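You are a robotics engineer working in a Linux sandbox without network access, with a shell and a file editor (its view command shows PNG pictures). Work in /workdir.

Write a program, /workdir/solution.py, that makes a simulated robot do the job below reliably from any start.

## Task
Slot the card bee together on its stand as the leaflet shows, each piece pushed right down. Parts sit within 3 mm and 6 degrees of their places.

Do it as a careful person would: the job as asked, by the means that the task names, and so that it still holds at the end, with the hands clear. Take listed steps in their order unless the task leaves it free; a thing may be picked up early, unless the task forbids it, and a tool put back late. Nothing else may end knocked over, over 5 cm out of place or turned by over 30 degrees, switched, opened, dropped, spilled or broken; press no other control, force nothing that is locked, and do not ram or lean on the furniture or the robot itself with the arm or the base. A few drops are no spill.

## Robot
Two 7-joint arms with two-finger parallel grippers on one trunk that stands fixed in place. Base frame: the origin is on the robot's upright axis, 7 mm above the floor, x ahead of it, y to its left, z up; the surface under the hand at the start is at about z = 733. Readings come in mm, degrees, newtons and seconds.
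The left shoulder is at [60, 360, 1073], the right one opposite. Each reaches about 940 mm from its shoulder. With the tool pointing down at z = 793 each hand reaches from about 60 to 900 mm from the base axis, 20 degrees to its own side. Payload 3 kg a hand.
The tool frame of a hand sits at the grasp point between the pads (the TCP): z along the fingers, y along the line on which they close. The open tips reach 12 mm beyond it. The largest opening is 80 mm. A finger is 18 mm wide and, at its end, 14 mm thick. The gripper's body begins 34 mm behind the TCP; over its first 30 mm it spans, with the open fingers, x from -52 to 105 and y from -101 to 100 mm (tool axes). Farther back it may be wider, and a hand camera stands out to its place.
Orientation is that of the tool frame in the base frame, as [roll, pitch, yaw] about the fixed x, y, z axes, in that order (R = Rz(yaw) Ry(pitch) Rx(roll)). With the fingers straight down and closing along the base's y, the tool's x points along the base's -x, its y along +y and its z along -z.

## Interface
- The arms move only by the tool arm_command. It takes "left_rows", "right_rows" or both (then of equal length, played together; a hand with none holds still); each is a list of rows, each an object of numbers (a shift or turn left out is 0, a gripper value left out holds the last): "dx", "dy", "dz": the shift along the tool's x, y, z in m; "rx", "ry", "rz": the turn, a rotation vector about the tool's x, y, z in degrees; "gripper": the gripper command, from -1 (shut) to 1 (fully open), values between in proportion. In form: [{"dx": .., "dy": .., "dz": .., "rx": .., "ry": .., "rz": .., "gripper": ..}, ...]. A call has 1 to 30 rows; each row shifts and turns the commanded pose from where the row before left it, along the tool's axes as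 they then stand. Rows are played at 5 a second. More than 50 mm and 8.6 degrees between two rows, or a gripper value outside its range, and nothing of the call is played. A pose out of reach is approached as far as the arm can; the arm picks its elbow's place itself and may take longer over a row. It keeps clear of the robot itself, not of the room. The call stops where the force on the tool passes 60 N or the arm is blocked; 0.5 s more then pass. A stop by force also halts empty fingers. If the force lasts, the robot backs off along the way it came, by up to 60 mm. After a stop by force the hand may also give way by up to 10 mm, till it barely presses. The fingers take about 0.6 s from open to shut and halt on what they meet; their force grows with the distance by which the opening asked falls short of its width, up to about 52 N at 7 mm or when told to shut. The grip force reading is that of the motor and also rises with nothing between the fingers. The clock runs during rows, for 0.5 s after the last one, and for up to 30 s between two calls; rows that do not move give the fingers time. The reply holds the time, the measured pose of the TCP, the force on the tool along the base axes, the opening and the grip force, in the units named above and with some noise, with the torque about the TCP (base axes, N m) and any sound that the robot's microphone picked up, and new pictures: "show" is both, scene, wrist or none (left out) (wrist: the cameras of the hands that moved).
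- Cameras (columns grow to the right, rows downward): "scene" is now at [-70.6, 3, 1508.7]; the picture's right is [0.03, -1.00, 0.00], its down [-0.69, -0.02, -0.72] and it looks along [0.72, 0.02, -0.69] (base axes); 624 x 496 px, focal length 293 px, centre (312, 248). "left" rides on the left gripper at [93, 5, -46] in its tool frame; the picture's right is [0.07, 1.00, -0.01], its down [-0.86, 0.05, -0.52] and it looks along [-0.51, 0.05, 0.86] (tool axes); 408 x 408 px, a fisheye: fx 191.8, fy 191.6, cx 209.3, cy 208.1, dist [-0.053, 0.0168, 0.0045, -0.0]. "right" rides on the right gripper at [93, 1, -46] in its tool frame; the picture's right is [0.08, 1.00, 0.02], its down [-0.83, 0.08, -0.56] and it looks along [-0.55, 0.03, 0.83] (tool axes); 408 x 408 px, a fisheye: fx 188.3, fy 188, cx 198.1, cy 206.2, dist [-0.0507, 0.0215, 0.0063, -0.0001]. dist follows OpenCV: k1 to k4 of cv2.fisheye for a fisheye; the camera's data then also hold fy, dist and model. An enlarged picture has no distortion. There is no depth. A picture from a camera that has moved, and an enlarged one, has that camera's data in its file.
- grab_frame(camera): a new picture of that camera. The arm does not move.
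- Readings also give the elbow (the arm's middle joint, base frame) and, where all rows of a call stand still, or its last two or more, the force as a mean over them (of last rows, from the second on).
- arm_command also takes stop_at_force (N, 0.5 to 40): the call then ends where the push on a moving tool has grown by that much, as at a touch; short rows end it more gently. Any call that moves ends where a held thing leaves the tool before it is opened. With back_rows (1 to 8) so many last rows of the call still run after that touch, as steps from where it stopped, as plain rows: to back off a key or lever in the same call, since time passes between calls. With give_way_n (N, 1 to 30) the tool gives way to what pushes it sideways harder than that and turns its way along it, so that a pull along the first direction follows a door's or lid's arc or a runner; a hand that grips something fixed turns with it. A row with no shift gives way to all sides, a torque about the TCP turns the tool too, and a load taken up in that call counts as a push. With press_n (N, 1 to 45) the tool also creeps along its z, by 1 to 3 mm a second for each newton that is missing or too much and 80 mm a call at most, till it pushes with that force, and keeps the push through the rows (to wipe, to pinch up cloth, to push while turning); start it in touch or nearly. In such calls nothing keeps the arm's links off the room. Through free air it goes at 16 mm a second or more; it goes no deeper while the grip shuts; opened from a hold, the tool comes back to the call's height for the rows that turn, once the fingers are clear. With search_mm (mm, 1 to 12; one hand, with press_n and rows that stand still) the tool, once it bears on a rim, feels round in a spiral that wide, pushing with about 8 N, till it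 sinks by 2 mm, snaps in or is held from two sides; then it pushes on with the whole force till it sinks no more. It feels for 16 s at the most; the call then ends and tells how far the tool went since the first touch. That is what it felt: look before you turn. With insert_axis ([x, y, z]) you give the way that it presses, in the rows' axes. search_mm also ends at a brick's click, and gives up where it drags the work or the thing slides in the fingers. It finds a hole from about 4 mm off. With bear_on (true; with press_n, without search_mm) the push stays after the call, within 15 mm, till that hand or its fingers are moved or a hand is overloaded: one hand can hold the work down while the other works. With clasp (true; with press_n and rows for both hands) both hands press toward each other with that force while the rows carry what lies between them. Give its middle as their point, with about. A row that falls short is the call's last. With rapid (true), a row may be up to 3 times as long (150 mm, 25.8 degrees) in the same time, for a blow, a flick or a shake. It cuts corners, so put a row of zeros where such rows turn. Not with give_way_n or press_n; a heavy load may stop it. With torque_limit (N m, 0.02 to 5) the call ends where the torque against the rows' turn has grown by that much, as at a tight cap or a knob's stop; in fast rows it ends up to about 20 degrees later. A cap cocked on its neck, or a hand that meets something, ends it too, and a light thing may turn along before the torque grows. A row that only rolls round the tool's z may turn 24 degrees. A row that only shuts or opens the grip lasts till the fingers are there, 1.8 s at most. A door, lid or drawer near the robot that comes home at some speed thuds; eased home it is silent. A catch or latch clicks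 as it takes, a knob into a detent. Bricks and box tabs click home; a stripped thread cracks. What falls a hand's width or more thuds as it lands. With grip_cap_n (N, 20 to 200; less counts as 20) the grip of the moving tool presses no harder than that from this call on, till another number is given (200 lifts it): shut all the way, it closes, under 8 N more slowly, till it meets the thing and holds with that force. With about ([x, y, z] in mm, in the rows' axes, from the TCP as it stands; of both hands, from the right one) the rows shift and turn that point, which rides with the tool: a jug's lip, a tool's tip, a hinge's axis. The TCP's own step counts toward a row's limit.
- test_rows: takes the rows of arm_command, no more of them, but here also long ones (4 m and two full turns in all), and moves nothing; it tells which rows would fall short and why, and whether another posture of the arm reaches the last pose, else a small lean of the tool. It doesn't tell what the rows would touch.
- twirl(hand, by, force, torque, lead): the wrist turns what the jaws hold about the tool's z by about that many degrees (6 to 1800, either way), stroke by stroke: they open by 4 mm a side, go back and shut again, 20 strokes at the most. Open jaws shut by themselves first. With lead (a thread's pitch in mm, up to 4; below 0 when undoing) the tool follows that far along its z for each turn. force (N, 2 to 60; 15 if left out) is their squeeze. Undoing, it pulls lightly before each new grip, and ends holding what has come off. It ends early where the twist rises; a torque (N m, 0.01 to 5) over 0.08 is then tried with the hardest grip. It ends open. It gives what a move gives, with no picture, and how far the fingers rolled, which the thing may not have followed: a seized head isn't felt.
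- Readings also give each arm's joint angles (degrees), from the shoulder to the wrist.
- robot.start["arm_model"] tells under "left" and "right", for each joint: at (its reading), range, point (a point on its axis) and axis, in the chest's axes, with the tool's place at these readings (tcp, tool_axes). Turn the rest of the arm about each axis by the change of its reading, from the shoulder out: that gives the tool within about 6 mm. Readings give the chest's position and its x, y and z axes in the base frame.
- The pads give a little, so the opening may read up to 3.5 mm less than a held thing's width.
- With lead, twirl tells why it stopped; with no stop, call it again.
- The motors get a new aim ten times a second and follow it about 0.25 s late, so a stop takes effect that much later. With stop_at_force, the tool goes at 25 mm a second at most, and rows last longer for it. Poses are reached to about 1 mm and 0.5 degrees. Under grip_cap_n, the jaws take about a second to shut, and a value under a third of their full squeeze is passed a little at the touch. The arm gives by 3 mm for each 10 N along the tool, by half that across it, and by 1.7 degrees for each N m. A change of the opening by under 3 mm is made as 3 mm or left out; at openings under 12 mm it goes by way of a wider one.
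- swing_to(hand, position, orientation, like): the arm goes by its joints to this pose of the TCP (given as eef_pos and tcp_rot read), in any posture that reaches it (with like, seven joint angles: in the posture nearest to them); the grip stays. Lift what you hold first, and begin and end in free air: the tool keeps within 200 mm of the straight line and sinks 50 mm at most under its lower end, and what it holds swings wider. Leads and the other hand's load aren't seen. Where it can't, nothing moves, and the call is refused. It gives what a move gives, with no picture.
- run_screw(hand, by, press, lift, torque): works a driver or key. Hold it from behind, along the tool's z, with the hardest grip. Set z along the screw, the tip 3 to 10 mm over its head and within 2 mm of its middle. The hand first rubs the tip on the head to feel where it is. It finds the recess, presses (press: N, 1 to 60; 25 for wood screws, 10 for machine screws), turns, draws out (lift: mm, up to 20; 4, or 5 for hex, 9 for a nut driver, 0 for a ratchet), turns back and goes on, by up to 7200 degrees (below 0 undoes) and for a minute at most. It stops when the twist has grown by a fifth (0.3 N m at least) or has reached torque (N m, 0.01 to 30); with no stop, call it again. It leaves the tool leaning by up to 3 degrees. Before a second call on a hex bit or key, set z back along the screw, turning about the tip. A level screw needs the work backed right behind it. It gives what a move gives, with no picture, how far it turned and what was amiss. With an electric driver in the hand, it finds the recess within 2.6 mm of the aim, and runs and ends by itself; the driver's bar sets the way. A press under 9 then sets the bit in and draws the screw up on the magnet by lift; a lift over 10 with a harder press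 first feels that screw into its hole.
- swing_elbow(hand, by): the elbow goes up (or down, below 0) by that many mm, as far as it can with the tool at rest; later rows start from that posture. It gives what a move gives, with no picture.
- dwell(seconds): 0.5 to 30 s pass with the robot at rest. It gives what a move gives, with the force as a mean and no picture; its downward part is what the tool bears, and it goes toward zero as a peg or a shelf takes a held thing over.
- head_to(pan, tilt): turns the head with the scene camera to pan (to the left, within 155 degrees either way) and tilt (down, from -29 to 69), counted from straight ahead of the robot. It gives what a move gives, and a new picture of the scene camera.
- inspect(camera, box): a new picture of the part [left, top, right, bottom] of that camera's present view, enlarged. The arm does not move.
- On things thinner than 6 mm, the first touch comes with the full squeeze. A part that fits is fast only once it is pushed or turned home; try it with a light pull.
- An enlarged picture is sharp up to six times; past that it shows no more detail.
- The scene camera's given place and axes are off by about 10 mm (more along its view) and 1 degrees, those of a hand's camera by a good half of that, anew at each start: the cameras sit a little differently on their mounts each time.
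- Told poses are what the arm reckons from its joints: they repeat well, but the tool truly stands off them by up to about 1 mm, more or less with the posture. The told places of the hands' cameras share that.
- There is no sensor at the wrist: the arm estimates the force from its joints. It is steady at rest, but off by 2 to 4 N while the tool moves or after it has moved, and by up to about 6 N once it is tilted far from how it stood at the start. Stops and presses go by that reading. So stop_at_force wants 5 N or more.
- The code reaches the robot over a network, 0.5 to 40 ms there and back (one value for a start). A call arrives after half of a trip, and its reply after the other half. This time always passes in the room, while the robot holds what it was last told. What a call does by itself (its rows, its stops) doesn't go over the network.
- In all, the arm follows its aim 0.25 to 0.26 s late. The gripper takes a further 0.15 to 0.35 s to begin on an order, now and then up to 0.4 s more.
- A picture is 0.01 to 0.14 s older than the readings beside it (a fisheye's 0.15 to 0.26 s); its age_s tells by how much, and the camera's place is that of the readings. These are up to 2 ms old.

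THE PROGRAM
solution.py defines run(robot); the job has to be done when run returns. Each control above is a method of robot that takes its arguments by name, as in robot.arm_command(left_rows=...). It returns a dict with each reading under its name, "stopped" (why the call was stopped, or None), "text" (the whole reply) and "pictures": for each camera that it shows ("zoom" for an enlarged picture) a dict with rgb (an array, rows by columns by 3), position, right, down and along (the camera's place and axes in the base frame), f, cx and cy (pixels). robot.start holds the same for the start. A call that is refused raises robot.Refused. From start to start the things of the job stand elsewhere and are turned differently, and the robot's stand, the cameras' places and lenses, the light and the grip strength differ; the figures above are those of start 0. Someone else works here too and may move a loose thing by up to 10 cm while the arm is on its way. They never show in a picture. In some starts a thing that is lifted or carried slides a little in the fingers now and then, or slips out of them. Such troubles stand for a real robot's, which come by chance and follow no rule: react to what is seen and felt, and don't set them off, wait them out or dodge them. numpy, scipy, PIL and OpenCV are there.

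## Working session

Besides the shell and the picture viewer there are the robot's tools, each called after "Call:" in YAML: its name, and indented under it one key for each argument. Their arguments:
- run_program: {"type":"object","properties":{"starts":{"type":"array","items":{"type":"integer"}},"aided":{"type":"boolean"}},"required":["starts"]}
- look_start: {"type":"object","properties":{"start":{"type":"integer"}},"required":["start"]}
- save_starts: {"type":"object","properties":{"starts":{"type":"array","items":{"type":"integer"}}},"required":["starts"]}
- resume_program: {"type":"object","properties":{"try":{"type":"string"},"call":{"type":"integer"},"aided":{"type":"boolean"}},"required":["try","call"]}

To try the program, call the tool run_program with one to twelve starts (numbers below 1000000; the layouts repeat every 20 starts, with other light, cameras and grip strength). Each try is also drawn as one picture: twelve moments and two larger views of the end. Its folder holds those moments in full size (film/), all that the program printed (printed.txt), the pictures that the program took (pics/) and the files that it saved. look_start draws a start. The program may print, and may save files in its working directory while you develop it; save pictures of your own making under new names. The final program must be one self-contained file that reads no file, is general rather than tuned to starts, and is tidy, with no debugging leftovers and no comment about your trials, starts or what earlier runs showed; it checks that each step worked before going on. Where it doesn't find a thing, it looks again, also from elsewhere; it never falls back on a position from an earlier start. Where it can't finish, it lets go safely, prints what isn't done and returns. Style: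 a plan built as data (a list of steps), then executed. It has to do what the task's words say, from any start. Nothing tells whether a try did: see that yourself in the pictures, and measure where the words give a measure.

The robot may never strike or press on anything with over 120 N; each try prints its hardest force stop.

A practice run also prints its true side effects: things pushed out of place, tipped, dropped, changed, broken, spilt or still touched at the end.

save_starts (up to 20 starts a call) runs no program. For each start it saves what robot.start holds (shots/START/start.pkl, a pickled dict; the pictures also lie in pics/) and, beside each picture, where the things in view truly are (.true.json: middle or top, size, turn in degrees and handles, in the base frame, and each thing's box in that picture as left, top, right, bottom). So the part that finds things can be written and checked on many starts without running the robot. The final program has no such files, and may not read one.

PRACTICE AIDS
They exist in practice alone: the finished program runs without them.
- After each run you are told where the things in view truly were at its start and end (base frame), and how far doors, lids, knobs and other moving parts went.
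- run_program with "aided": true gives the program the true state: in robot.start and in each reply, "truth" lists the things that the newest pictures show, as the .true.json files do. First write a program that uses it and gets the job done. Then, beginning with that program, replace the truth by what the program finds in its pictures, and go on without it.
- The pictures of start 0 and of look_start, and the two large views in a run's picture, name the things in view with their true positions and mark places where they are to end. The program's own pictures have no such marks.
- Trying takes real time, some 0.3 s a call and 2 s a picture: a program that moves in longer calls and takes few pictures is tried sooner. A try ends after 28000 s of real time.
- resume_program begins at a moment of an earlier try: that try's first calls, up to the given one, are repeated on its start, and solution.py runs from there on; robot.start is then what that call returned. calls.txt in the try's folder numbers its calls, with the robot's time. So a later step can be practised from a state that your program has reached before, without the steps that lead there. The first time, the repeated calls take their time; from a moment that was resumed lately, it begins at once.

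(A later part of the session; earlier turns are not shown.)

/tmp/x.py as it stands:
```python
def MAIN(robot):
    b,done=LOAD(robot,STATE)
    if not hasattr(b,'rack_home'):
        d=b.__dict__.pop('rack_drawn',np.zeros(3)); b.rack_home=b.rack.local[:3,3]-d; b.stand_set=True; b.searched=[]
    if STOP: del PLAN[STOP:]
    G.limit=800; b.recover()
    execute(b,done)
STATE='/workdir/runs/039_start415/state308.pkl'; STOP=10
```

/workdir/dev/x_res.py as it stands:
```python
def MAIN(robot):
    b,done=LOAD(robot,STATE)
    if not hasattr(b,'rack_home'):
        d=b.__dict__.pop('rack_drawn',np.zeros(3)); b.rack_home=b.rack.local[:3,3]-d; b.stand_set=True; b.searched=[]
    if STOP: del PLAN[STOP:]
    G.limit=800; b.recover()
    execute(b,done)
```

```bash
cd /workdir && ls && wc -l src/*.py dev/harness.py && cat dev/mk.sh dev/res.sh dev/lg.sh && free -m && df -h /workdir | tail -1
```

```text
dev
pics
runs
shots
solution.py
src
src_032
src_033
src_047
start0
tmp
   336 src/a_geometry.py
   387 src/b_vision.py
   158 src/c_robot.py
   506 src/d_scene.py
   558 src/e_handling.py
   413 src/f_job.py
    64 dev/harness.py
  2422 total
#!/bin/sh
# dev build: sources + harness + optional test main
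cd /workdir && cat src/?_*.py dev/harness.py $@ > solution.py && python -c "import solution"
#!/bin/sh
# res.sh RUN CALL [STOP]
cd /workdir; (cat dev/x_res.py; echo "STATE='/workdir/runs/$1/state$2.pkl'; STOP=${3:-0}") > /tmp/x.py; sh dev/mk.sh /tmp/x.py
#!/bin/sh
# brief log: lg.sh RUN [from-call] [to-call]
grep -vE "sight \[|seated|home |take |  bee |route|changed by|straighten|odds|=====.*[^)]$| post " /workdir/runs/$1/log.txt | awk -F'|' -v a=${2:-0} -v b=${3:-99999} '$1>=a && $1<=b' | sed 's/; the commanded pose[^[]*/ /; s/stops so far: [0-9]*, the hardest at//; s/  */ /g; s/\.0,/,/g' | cut -c1-180
               total        used        free      shared  buff/cache   available
Mem:            3984         373        3246          13         603        3611
Swap:              0           0           0
/dev/vda        252G  9.9G   72G  13% /
```

```bash
cd /workdir && cat src/f_job.py && cat dev/harness.py
```

```text
# ---------------------------------------------------------------------------- building the bee

# A place in the bee: the kind of piece, the kind it is slotted onto, and where and how turned it sits there.
Joint = namedtuple("Joint", "shape host x z heading")
MIDDLE = Joint(LARGE_DISC, BODY, 0, 0, 90)
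NEAT, PASSABLE = 0.6, 0.9
BEE_HEADING = -65.0
WEDGED_ROOM = 100.0  # at a wedged piece the hand leans this far back, to let the other one hold the rack
BEE_OUTLINE = np.array([(-103, 0, 0), (99, 0, 0), *itertools.product((-72, 72), (-22, 22), [0]),
                        *itertools.product(range(-72, 73, 24), (-45, 45), [0])])


class Builder(Handler):
    """The steps of the job."""

    def __init__(self, robot):
        super().__init__(robot)
        self.site, self.stand_set = None, False
        self.vantage = Frame()
        self.mounted = {}

    # -- setting out the work

    @property
    def rack_drawn(self):
        return self.rack.local[:3, 3] - self.rack_home

    def best_layout(self):
        """How far to slide the rack, and a site for the stand, so that all is in reach and has room."""
        outline = BEE_OUTLINE * self.size.value
        sites = self.table.pose @ table_poses(range(320, 760, 10), range(-400, 200, 10), [BEE_HEADING])
        outlines = swept(sites, outline)
        usable = ((self.arm.distance_to(outlines[:, 2:]).max(axis=1) < REACH)
                  & (self.off_rack(outlines + self.rack_drawn).min(axis=1) > 15))
        sites = self.stand.pose[None] if self.stand_set else sites[usable]
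        outlines = swept(sites, outline)
        leaning = [WEDGED_ROOM * (piece in self.things and self.is_wedged(piece)) for piece in self.pieces]
        holders = self.rack.outside([(x, y + 10 + more, 0) for (_, x, y, *_), more in zip(STOCK, leaning)])
        options = []
        for slide in itertools.product(range(0, -200, -20), range(0, 440, 20), [0]):
            if self.arm.distance_to(holders + slide).max() < REACH:
                gaps, *on_return = (self.off_rack(outlines - stage).min(axis=1)
                                    for stage in np.linspace(slide, -self.rack_drawn, 6))
                costs = (np.maximum(0, 260 - self.inland(sites[:, :3, 3])) + np.maximum(0, 130 - gaps) + 999 * (gaps < 85)
                         + 999 * (sites[:, 1, 3] > self.rack.place[1] + slide[1] - 250)
                         + (80 + 0.15 * norm(slide)) * any(slide) + 4 * np.clip(20 - np.min(on_return, axis=0), 0, 40)
                         + 3 * max(0, self.arm.distance_to(holders + slide).max() - REACH + 15))
                options.append((costs.min(), slide, np.argmin(costs)))
        cost, slide, index = min(options, default=(999, 0, 0))
        if cost >= 999:
            raise Trouble("there is no room to build")
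        return np.array(slide), sites[index]

    def slide_rack(self, slide, pace):
        """Slides the rack by the free strip along its front."""
        stock = self.riders(self.rack)[1:]

        def merit(way):
            return all(map(self.arm.reaches, way)), min(*self.hand_clearance(way[:1], 76, stock),
                                                        *self.hand_clearance(way[1:], 76, self.others(self.rack)))

        presses = [pressing(self.rack.outside((x, -114, 8)), heading_of(-self.rack.pose[:, 1]), lean)
                   for x in (52, 7, -38) for lean in (-10, -15, -20)]
        self.stroke(max(([press, shift(*slide) @ press] for press in presses), key=merit), 76, 5.5, pace)
        self.rack.local = shift(*slide) @ self.rack.local
        self.park(self.arm)
        self.refind(self.rack)

    def make_room(self):
        """Slides the rack if its pieces are out of reach or leave no good site for the stand."""
        self.park(self.helper)
        for _ in range(3):
            slide, self.site = self.best_layout()
            if not slide.any():
                return
            self.slide_rack(slide, pace=2)
        raise Trouble("the rack does not slide")

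    def return_rack(self):
        """Slides the rack back to where it stood, as far as it keeps clear of the bee."""
        def cost(slide):
            gaps = self.off_rack(self.stand.outside(BEE_OUTLINE) - np.linspace(0, slide, 20)[:, None]).min(axis=1)
            return norm(self.rack_drawn + slide) + np.interp(gaps[1:].min(), (4, 12, 25), (999, 20, 0)) * slide.any()

        for _ in range(3):
            slide = min(np.array(list(itertools.product(range(-80, 240, 8), range(-480, 80, 8), [0]))), key=cost)
            if norm(slide) < 15 or norm(self.rack_drawn) < 35:
                break
            self.park(self.helper)
            self.slide_rack(slide, pace=5)
        if norm(self.rack_drawn) > 50:
            print("Not done: the rack is not all the way back")

    def set_stand(self):
        """Carries the stand by its block to the site."""
        arm, site = self.helper, self.site
        if self.stand.pose[:3, 0] @ site[:3, 0] < 0:
            self.stand.local = self.stand.local @ turn("z", 180)
        holds = [pointing_down((0, 0, 32 * self.size.value - 1), side) for side in (0, 180)]
        hold = min(holds, key=lambda hold: max(abs(arm.wrist_turn(pose @ hold)) for pose in (self.stand.pose, site)))
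        self.park(self.arm)
        arm.grip(55)
        self.travel(arm, shift(z=70) @ self.stand.pose @ hold)
        view = self.look(arm, self.stand.middle, 75)
        self.fit([self.stand], [view], {self.stand: 2 * ON_TABLE, view.stance: ARM_ERROR}, 6)
        if self.belief(self.stand, [view]) < SEEN:
            raise Trouble("the stand is not where it was")
        if not arm.move(self.stand.pose @ hold, pace=5, stop_at_force=10):
            raise Trouble("the fingers met something above the stand")
        arm.grip(0)
        if not 20 < arm.opening < 34:
            raise Trouble("the stand's block is not between the fingers")
        halfway = poses_along(self.stand.pose, site, norm(site[:3, 3] - self.stand.place) / 2 + 1, 360)[0]
        detour = max(0, 100 - self.off_rack(np.linspace(self.stand.place, site[:3, 3], 9)[2:]).min()) * self.rack.pose[:3, 0]
        carried = (arm.move(shift(z=4) @ arm.tool.pose, pace=2)
                   and arm.move(*(shift(z=4) @ pose @ hold for pose in (shift(*2 * detour) @ halfway, site)), pace=20, twist=5))
        arm.move(shift(z=(site @ hold)[2, 3] - arm.tool.place[2]) @ arm.tool.pose, pace=2, stop_at_force=10)
        stood = arm.tool.pose @ np.linalg.inv(hold)
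        self.stand.local = shift(*stood[:2, 3]) @ turn("z", heading_of(stood[:, 0]))
        arm.grip(80)
        if not carried:
            raise Trouble("the stand did not get to its site")
        self.stand_set = True
        self.post_helper()

    def post_helper(self):
        """Puts the right hand where its camera sees the faces of all the bee's pieces."""
        aim = self.stand.place + 75 * UP
        post = max((self.lookout(self.helper, aim, heading_of(self.stand.pose[:, 0]) + angle, 420, 0.55, -25)
                    for angle in (-45, -37, -30, 30, -60)), key=self.helper.reaches)
        if np.abs(step_between(self.helper.tool.pose, post)).max() > 40:
            self.helper.grip(80)
            self.travel(self.helper, post)
            self.vantage = Frame()
            view = self.watch(self.stand.place + 45 * UP)
            self.fit(self.riders(self.stand), [view], {self.vantage: 3 * ARM_ERROR, self.stand: ON_TABLE}, 10, 600)
            DEBUG('post', self.vantage.place, self.belief(self.stand, [view]), views=[view])
            if self.belief(self.stand, [view]) < SEEN:
                raise Trouble("the stand is not where it was")

    def watch(self, target):
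        view = self.look(self.helper, target, 95)
        view.stance = self.vantage
        return view

    # -- slotting a piece in

    def host_of(self, joint):
        return next(part for part in (self.stand, *self.mounted.values()) if part.shape is joint.host)

    def seats_of(self, joint):
        """Where the joint's piece belongs; all but the body are the same either way round."""
        seat = self.host_of(joint).pose @ shift(*np.multiply((joint.x, 0, joint.z), self.size.value))
        return [seat @ turn("z", joint.heading + flip) for flip in ((0,) if joint.shape is BODY else (0, 180))]

    def seat_of(self, joint, piece):
        return max(self.seats_of(joint), key=lambda seat: seat[:3, 0] @ piece.pose[:3, 0])

    def misfit(self, joint, piece):
        return step_between(self.seat_of(joint, piece), piece.pose)

    def lead_of(self, joint):
        """How far above its seat the piece begins to enter."""
        skin = joint.host.skin
        mouth = skin[norm(skin[:, :2] - (joint.x, 0)) < 7, 2].max()
        return (mouth - joint.z - joint.shape.low[2]) * self.size.value

    def is_in_slot(self, joint, piece):
        miss = self.misfit(joint, piece)
        return piece in self.things and norm(miss[:2]) < 10 and abs(miss[2]) < self.lead_of(joint) - 5 and norm(miss[3:]) < 25

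    def error_of(self, joint):
        """What share of the tolerance the mounted piece uses up; a wing also answers for its disc."""
        miss = self.misfit(joint, self.mounted[joint])
        return max(norm(miss[:2]) / 3, miss[2] / 2.2, norm(miss[3:]) / 6, joint.shape is WING and self.error_of(MIDDLE))

    def sight_joint(self, joint, piece):
        """Measures the held piece against its slot, with the cameras of both hands."""
        host = self.host_of(joint)
        mouth = self.seat_of(joint, piece)[:3, 3] + (self.lead_of(joint) + piece.shape.low[2] * self.size.value) * UP
        views = [self.watch(mouth), self.look(self.arm, mouth, 75)]
        bee = [part for part in self.things if host.rides_on(part)]
        held_as = piece.local
        b = [self.stand.pose, piece.local, host.local, self.vantage.place]  # DEBUG
        self.fit(self.riders(self.stand), views, {self.stand: 2 * ON_TABLE, self.vantage: ARM_ERROR}, 7, 400)
        if self.try_poses(piece, views[:1], [piece.pose], 4 * IN_PLANE) < SURE:
            self.find(piece, views[:1], scatter(piece.pose, 20 * IN_PLANE, 5000), 3 * IN_PLANE)
        self.fit(bee + [piece], views, {**{part: PLAY for part in bee}, self.stand: (1, 1, 0.3, 0, 0, 0.5),
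                                        piece: (1, 0.2, 1, 0.4, 1, 0.4), self.vantage: ARM_ERROR}, 2.5, 100)
        DEBUG('sight', step_between(b[0], self.stand.pose), step_between(b[1], piece.local), step_between(b[2], host.local), self.vantage.place - b[3], [round(self.belief(p, [v]), 2) for p in (host, piece) for v in views], views=views)
        for part in (host, piece):
            if self.belief(part, views) < 0.6:
                piece.local = held_as
                raise Trouble(f"the {part.shape.name} is not where it should be")

    def above_seat(self, joint, piece, height):
        return self.seat_of(joint, piece) @ shift(z=height) @ np.linalg.inv(piece.local)

    def bring(self, joint, piece):
        """Carries the held piece to above its slot, clear of what is built so far."""
        top = max(thing.skin[:, 2].max() for thing in self.riders(self.stand))
        seats = self.seats_of(joint)
        tools = [seat @ np.linalg.inv(piece.local) for seat in seats]
        tool = max(tools, key=lambda tool: (self.arm.reaches(tool), self.merit_of(piece, tool, CARD) > -np.inf,
                                            min(norm(wrist_of(tool) - wrist_of(self.helper.tool.pose)), 240), -tool[0, 0]))
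        self.carry(piece, shift(z=top + 22 - seats[0][2, 3] - piece.shape.low[2] * self.size.value) @ tool)
        self.sight_joint(joint, piece)
        self.arm.go(self.above_seat(joint, piece, self.misfit(joint, piece)[2]), pace=8, twist=4)

    def slot_in(self, joint, piece):
        """Lowers the held piece into its slot; where it catches, it is drawn out and measured anew."""
        arm, lead = self.arm, self.lead_of(joint)
        for _ in range(5):
            arm.move(self.above_seat(joint, piece, lead + 4), pace=5, stop_at_force=8)
            self.check_grip(piece)
            self.sight_joint(joint, piece)
            arm.settle(self.above_seat(joint, piece, lead + 2))
            if arm.move(self.above_seat(joint, piece, lead - 10), pace=2, stop_at_force=7) and self.sink(joint, piece):
                return
        raise Trouble(f"the {piece.shape.name} does not go into its slot")

    def sink(self, joint, piece):
        """Slides the held piece down its slot till it is nearly home; False if it catches on the way."""
        self.arm.move(self.above_seat(joint, piece, 2.5), pace=4, twist=2, stop_at_force=9)
        self.check_grip(piece)
        DEBUG('sink', self.misfit(joint, piece))
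        return self.misfit(joint, piece)[2] < 6

    def check_grip(self, piece):
        if not self.holding():
            raise Trouble(f"the {piece.shape.name} slipped out of the fingers")

    def push_home(self, joint, piece):
        """Pushes the held piece right down in its slot and lets go of it."""
        arm = self.arm
        if joint.shape is WING:  # the disc has play, and the wing draws it square
            self.mounted[MIDDLE].put(self.seat_of(MIDDLE, self.mounted[MIDDLE]), self.host_of(MIDDLE))
        arm.settle(self.above_seat(joint, piece, 1.5), (0.4, 0.3, 1.0))
        free = arm.move(self.above_seat(joint, piece, -1.2), pace=1.5, stop_at_force=8)
        DEBUG('home', free, self.misfit(joint, piece), arm.force, arm.opening)
        self.check_grip(piece)
        piece.put(piece.pose, self.host_of(joint))
        self.mounted[joint] = piece
        arm.grip(RELEASE_OPENING)
        arm.go(arm.tool.pose @ shift(z=-26), pace=4)

    def sight_bee(self, views, pieces):
        bee = self.riders(self.stand)
        stances = {view.stance: ARM_ERROR for view in views[:-1]}
        self.fit(bee, views, {self.stand: 1.5 * ON_TABLE, **stances}, 5, 200)
        for piece in pieces:
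            self.fit(self.riders(piece), views, {piece: (1, 1, 2, 2, 2, 4)}, 6, 400)
        self.fit(bee, views, {**{part: PLAY for part in bee}, self.stand: (1, 1, 0.3, 0, 0, 0.5), **stances}, 2, 1)

    def true_up(self, joint):
        """Looks whether the piece sits right down and square, and sets it right if not."""
        piece = self.mounted[joint]
        for tries_left in (3, 2, 1, 0):
            pose = min((piece.pose @ hold for hold in self.holds_on(piece, [0])),
                       key=lambda pose: (not self.arm.reaches(pose), pose[0, 0]))
            own = self.look_aslant(piece, pose)
            views = [self.watch(piece.middle), own]
            self.sight_bee(views, [piece.parent] * (joint.shape is WING) + [piece])
            DEBUG('seated', self.misfit(joint, piece), joint.shape is WING and self.misfit(MIDDLE, piece.parent), [round(self.belief(p, views), 2) for p in self.riders(self.stand)], views=views)
            if self.belief(piece, views) < 0.55:
                self.lose(piece)
                raise Trouble(f"the {piece.shape.name} is not in its place")
            hold = self.best_hold(piece, [self.seat_of(joint, piece)]) if tries_left else None
            if self.error_of(joint) < (PASSABLE if hold is None else NEAT):
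                return
            if hold is None:
                raise Trouble(f"the {piece.shape.name} does not sit true")
            self.take(piece, hold)
            del self.mounted[joint]
            if not self.sink(joint, piece):
                self.slot_in(joint, piece)
            self.push_home(joint, piece)

    def piece_for(self, joint):
        """The piece to use: the one in hand, one that has fallen on or by the bee, else the handiest."""
        spare = [piece for piece in self.pieces if piece.shape is joint.shape and piece not in self.mounted.values()]
        return max(spare, key=lambda piece: (
            piece is self.held, piece in self.things, self.is_in_slot(joint, piece), self.off_bee(piece.middle) < 0,
            self.best_hold(piece, self.seats_of(joint)) is not None))

    def mount(self, joint):
        piece = self.mounted.get(joint) or self.piece_for(joint)
        self.post_helper()
        if piece is not self.held and self.is_in_slot(joint, piece):
            piece.put(piece.pose, self.host_of(joint))
            self.mounted[joint] = piece
        else:
            if piece is not self.held:
                if piece.parent is self.rack and self.arm.distance_to(piece.middle) > REACH + 12:
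                    self.make_room()
                self.fetch(piece, self.seats_of(joint))
                self.post_helper()
            self.bring(joint, piece)
            self.slot_in(joint, piece)
            self.push_home(joint, piece)
        self.true_up(joint)

    def inspect_bee(self):
        """Looks the whole bee over from three sides and sets right what has shifted."""
        self.post_helper()
        for limit in (NEAT, PASSABLE, PASSABLE):
            aim = self.host_of(MIDDLE).middle + 15 * UP
            views = [self.look_from(self.arm, aim, heading, 260, 125) for heading in (95, 165)]
            views.insert(0, self.watch(aim))
            self.sight_bee(views, [piece for piece in self.mounted.values() if piece.shape is not BODY])
            for joint, piece in self.mounted.items():
                DEBUG('  bee', piece.shape.name, self.misfit(joint, piece), round(self.belief(piece, views), 2))
            DEBUG('inspected', views=views)
            if min(self.belief(piece, views) for piece in self.mounted.values()) < 0.55:
                raise Trouble("a piece of the bee is not in its place")
            crooked = [joint for joint, piece in self.mounted.items()
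                       if self.error_of(joint) > limit and not (joint is MIDDLE and self.riders(piece)[1:])]
            if not crooked:
                return
            for joint in crooked:
                self.true_up(joint)
        raise Trouble("the bee does not sit true")

    # -- after a mishap

    def lose(self, piece):
        for rider in self.riders(piece):
            super().lose(rider)
        self.mounted = {joint: piece for joint, piece in self.mounted.items() if piece in self.things}

    def back_off(self):
        """Frees both hands from the work; a piece that is still held stays in the fingers."""
        self.arm.play([{}])
        if self.held and self.is_wedged(self.held):
            self.arm.grip(PICK_OPENING)
        if self.helper.opening > 1:
            self.helper.grip(80)
        for piece in self.pieces:
            if piece.parent is self.helper.tool or (piece is self.held and not self.holding()):
                self.lose(piece)
        for arm in (self.helper, self.arm):
            if arm.tool.place[2] < self.table.place[2] + 200:
                way = -arm.tool.pose[:3, 2] + (UP if self.held else 0)
                arm.move(shift(*45 * unit(way)) @ arm.tool.pose, pace=6)
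            if arm is self.helper and norm(arm.tool.place - self.arm.tool.place) < 200:
                arm.move(arm.tool.pose @ shift(z=-150), pace=20)

    def recover(self):
        self.back_off()
        self.take_stock()

    def clear_hands(self):
        self.back_off()
        if self.held:
            self.lay_down(self.held)
        self.park_both()


Step = namedtuple("Step", "title action joint", defaults=[None])
PLAN = [
    Step("find the things", Builder.survey),
    Step("bring the rack within reach", Builder.make_room),
    Step("set out the stand", Builder.set_stand),
    Step("body into the stand", Builder.mount, Joint(BODY, STAND, 12, 75, 0)),
    Step("large disc onto the middle", Builder.mount, MIDDLE),
    Step("front yellow disc", Builder.mount, Joint(YELLOW_DISC, BODY, -24, 0, 90)),
    Step("rear yellow disc", Builder.mount, Joint(YELLOW_DISC, BODY, 24, 0, 90)),
    Step("front small disc", Builder.mount, Joint(SMALL_DISC, BODY, -48, 0, 90)),
    Step("rear small disc", Builder.mount, Joint(SMALL_DISC, BODY, 48, 0, 90)),
    Step("feelers onto the head", Builder.mount, Joint(FEELERS, BODY, -88, 12, 90)),
    Step("check what the wings will cover", Builder.inspect_bee),
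    Step("far wing", Builder.mount, Joint(WING, LARGE_DISC, 17, 22, 90)),
    Step("near wing", Builder.mount, Joint(WING, LARGE_DISC, -17, 22, 90)),
    Step("slide the rack back", Builder.return_rack),
    Step("check the whole bee", Builder.inspect_bee),
    Step("hands clear", Builder.clear_hands),
]
TRIES = 8


def run(robot):
    execute(Builder(robot), set())


def execute(builder, done):
    robot, failures, troubled = builder.robot, Counter(), False

    def open_steps():
        return [step for step in PLAN if step not in done or (step.joint and step.joint not in builder.mounted)]

    while open_steps() and max(failures.values(), default=0) < TRIES:
        step = open_steps()[0]
        try:
            STEP(builder, step.title, done, troubled)
            if troubled and done:
                builder.recover()
            else:
                step.action(builder, *filter(None, [step.joint]))
                done.add(step)
            troubled = False
        except (Trouble, robot.Refused) as trouble:
            print(f"{step.title}: {trouble}")
            DEBUG('TROUBLE', trouble)
            failures[step] += 1
            troubled = True
    if open_steps():
        print("Not done:", "; ".join(step.title for step in open_steps()[:-1]))
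        try:
            builder.clear_hands()
        except (Trouble, robot.Refused) as trouble:
            print("The hands could not be cleared:", trouble)


# ======================= dev harness
import pickle, time, traceback, os, copy
np.set_printoptions(precision=1, suppress=True, linewidth=200, legacy='1.25')
class G: limit=1500; log=None; b=None; n=0; calls=0; truth={}; t0=time.time(); clock=0
def _draw(view, things, sc):
    im=cv2.resize(view.lens['rgb'],None,fx=sc,fy=sc,interpolation=cv2.INTER_CUBIC)
    for p in things:
        m=match_edges(p,view,things+view.hands,0)
        ok=((np.abs(m.offsets)<np.maximum(1.3,.4*norm(m.gains))[:,None])*m.strengths).max(axis=1,initial=0)>0.2
        for (u,v),o in zip((view.pixels(m.points)+.5)*sc-.5,ok):
            cv2.circle(im,(int(u*16),int(v*16)),8,(0,255,255) if o else (255,0,255),-1,cv2.LINE_AA,4)
    return im
def DEBUG(*a, views=None, extra=()):
    if G.log is None: G.log=open('log.txt','w')
    if views:
        G.n+=1; a+=(f'[d{G.n:03d}]',)
        cv2.imwrite(f'd{G.n:03d}.jpg',np.hstack([_draw(v,G.b.with_things(list(extra)),700/v.extent[1])[:700] for v in views])[...,::-1])
    print(f'{G.calls}|{time.time()-G.t0:.0f}s',*a,file=G.log,flush=True)
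def STEP(b,title,done,troubled):
    G.b=b; DEBUG('=====',title,'(recover)'*troubled); b.done_=[PLAN.index(x) for x in done]; SAVE(b)
def LOAD(robot,path):
    b=Builder.__new__(Builder); b.variety=np.random.default_rng(0); b.__dict__.update(_U(open(path,'rb')).load()); G.b=b
    for a in b.arms: a.play([{}])
    return b,{PLAN[i] for i in b.done_}
class _P(pickle.Pickler):
    def persistent_id(s,o):
        if isinstance(o,Spy): return 'robot'
        if isinstance(o,(Shape,type)):
            for k,v in globals().items():
                if v is o and k!='Rotation': return k
class _U(pickle.Unpickler):
    def persistent_load(s,k): return G.robot if k=='robot' else PLAN[k][-1] if isinstance(k,int) else globals()[k]
def SAVE(b):
    d={k:v for k,v in b.__dict__.items() if k!='first_view'}
    _P(open(f'state{G.calls}.pkl','wb')).dump(d)
class Spy:
    def __init__(s,r): s.r=r; s.start=r.start; s.Refused=r.Refused
    def __getattr__(s,n):
        def f(**k):
            if G.calls>G.limit: raise SystemError('call limit')
            try: r=getattr(s.r,n)(**k)
            except s.Refused as e: DEBUG('REFUSED',n,e); raise
            finally: G.calls+=1
            x=[l for l in r['text'].split('\n') if not l.startswith(('right_','left_','chest','head','clock')) and 'of its own' not in l and 'stops so far' not in l and l.strip()[-1:]!='N']
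            if (r.get('stopped') or 'heard' in r['text'] or 'short by' in r['text']) and n!='test_rows':
                h='left' if 'left_rows' in k or k.get('hand')=='left' else 'right'
                DEBUG('  !',n,{a:b for a,b in k.items() if 'rows' not in a},' '.join(x)[:300],r.get(h+'_eef_pos'),r.get(h+'_ft_force'),r.get(h+'_grip_width'),*([r.get(h+'_tcp_rot'),r.get(h+'_joint angles')] if 'short by' in r['text'] else []))
            return r
        return f
_run=run
def run(robot):
    G.robot=Spy(robot); G.t0=time.time(); pickle.dump(robot.start,open('start.pkl','wb'))
    try: (MAIN if 'MAIN' in globals() else _run)(G.robot)
    except Exception: print(traceback.format_exc()[-120:]); DEBUG(traceback.format_exc())
    if G.b:
        SAVE(G.b); DEBUG('END k',round(G.b.size.value,3),'z',G.b.table.place[2].round(1),'slab',G.b.slab.place,heading_of(G.b.slab.pose[:,0]).round(1),'cpu',round(time.process_time()))

def TRUE(robot,name,near=None):
    T=robot.grab_frame(camera='scene')['truth']; T=T['things'] if isinstance(T,dict) else T
    T=[t for t in T if name in t['name']]
    t=min(T,key=lambda t:0 if near is None else norm(np.array(t['centre'])-near))
    return np.array([*t['centre'],t['yaw'],t['tilt']],float)
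```

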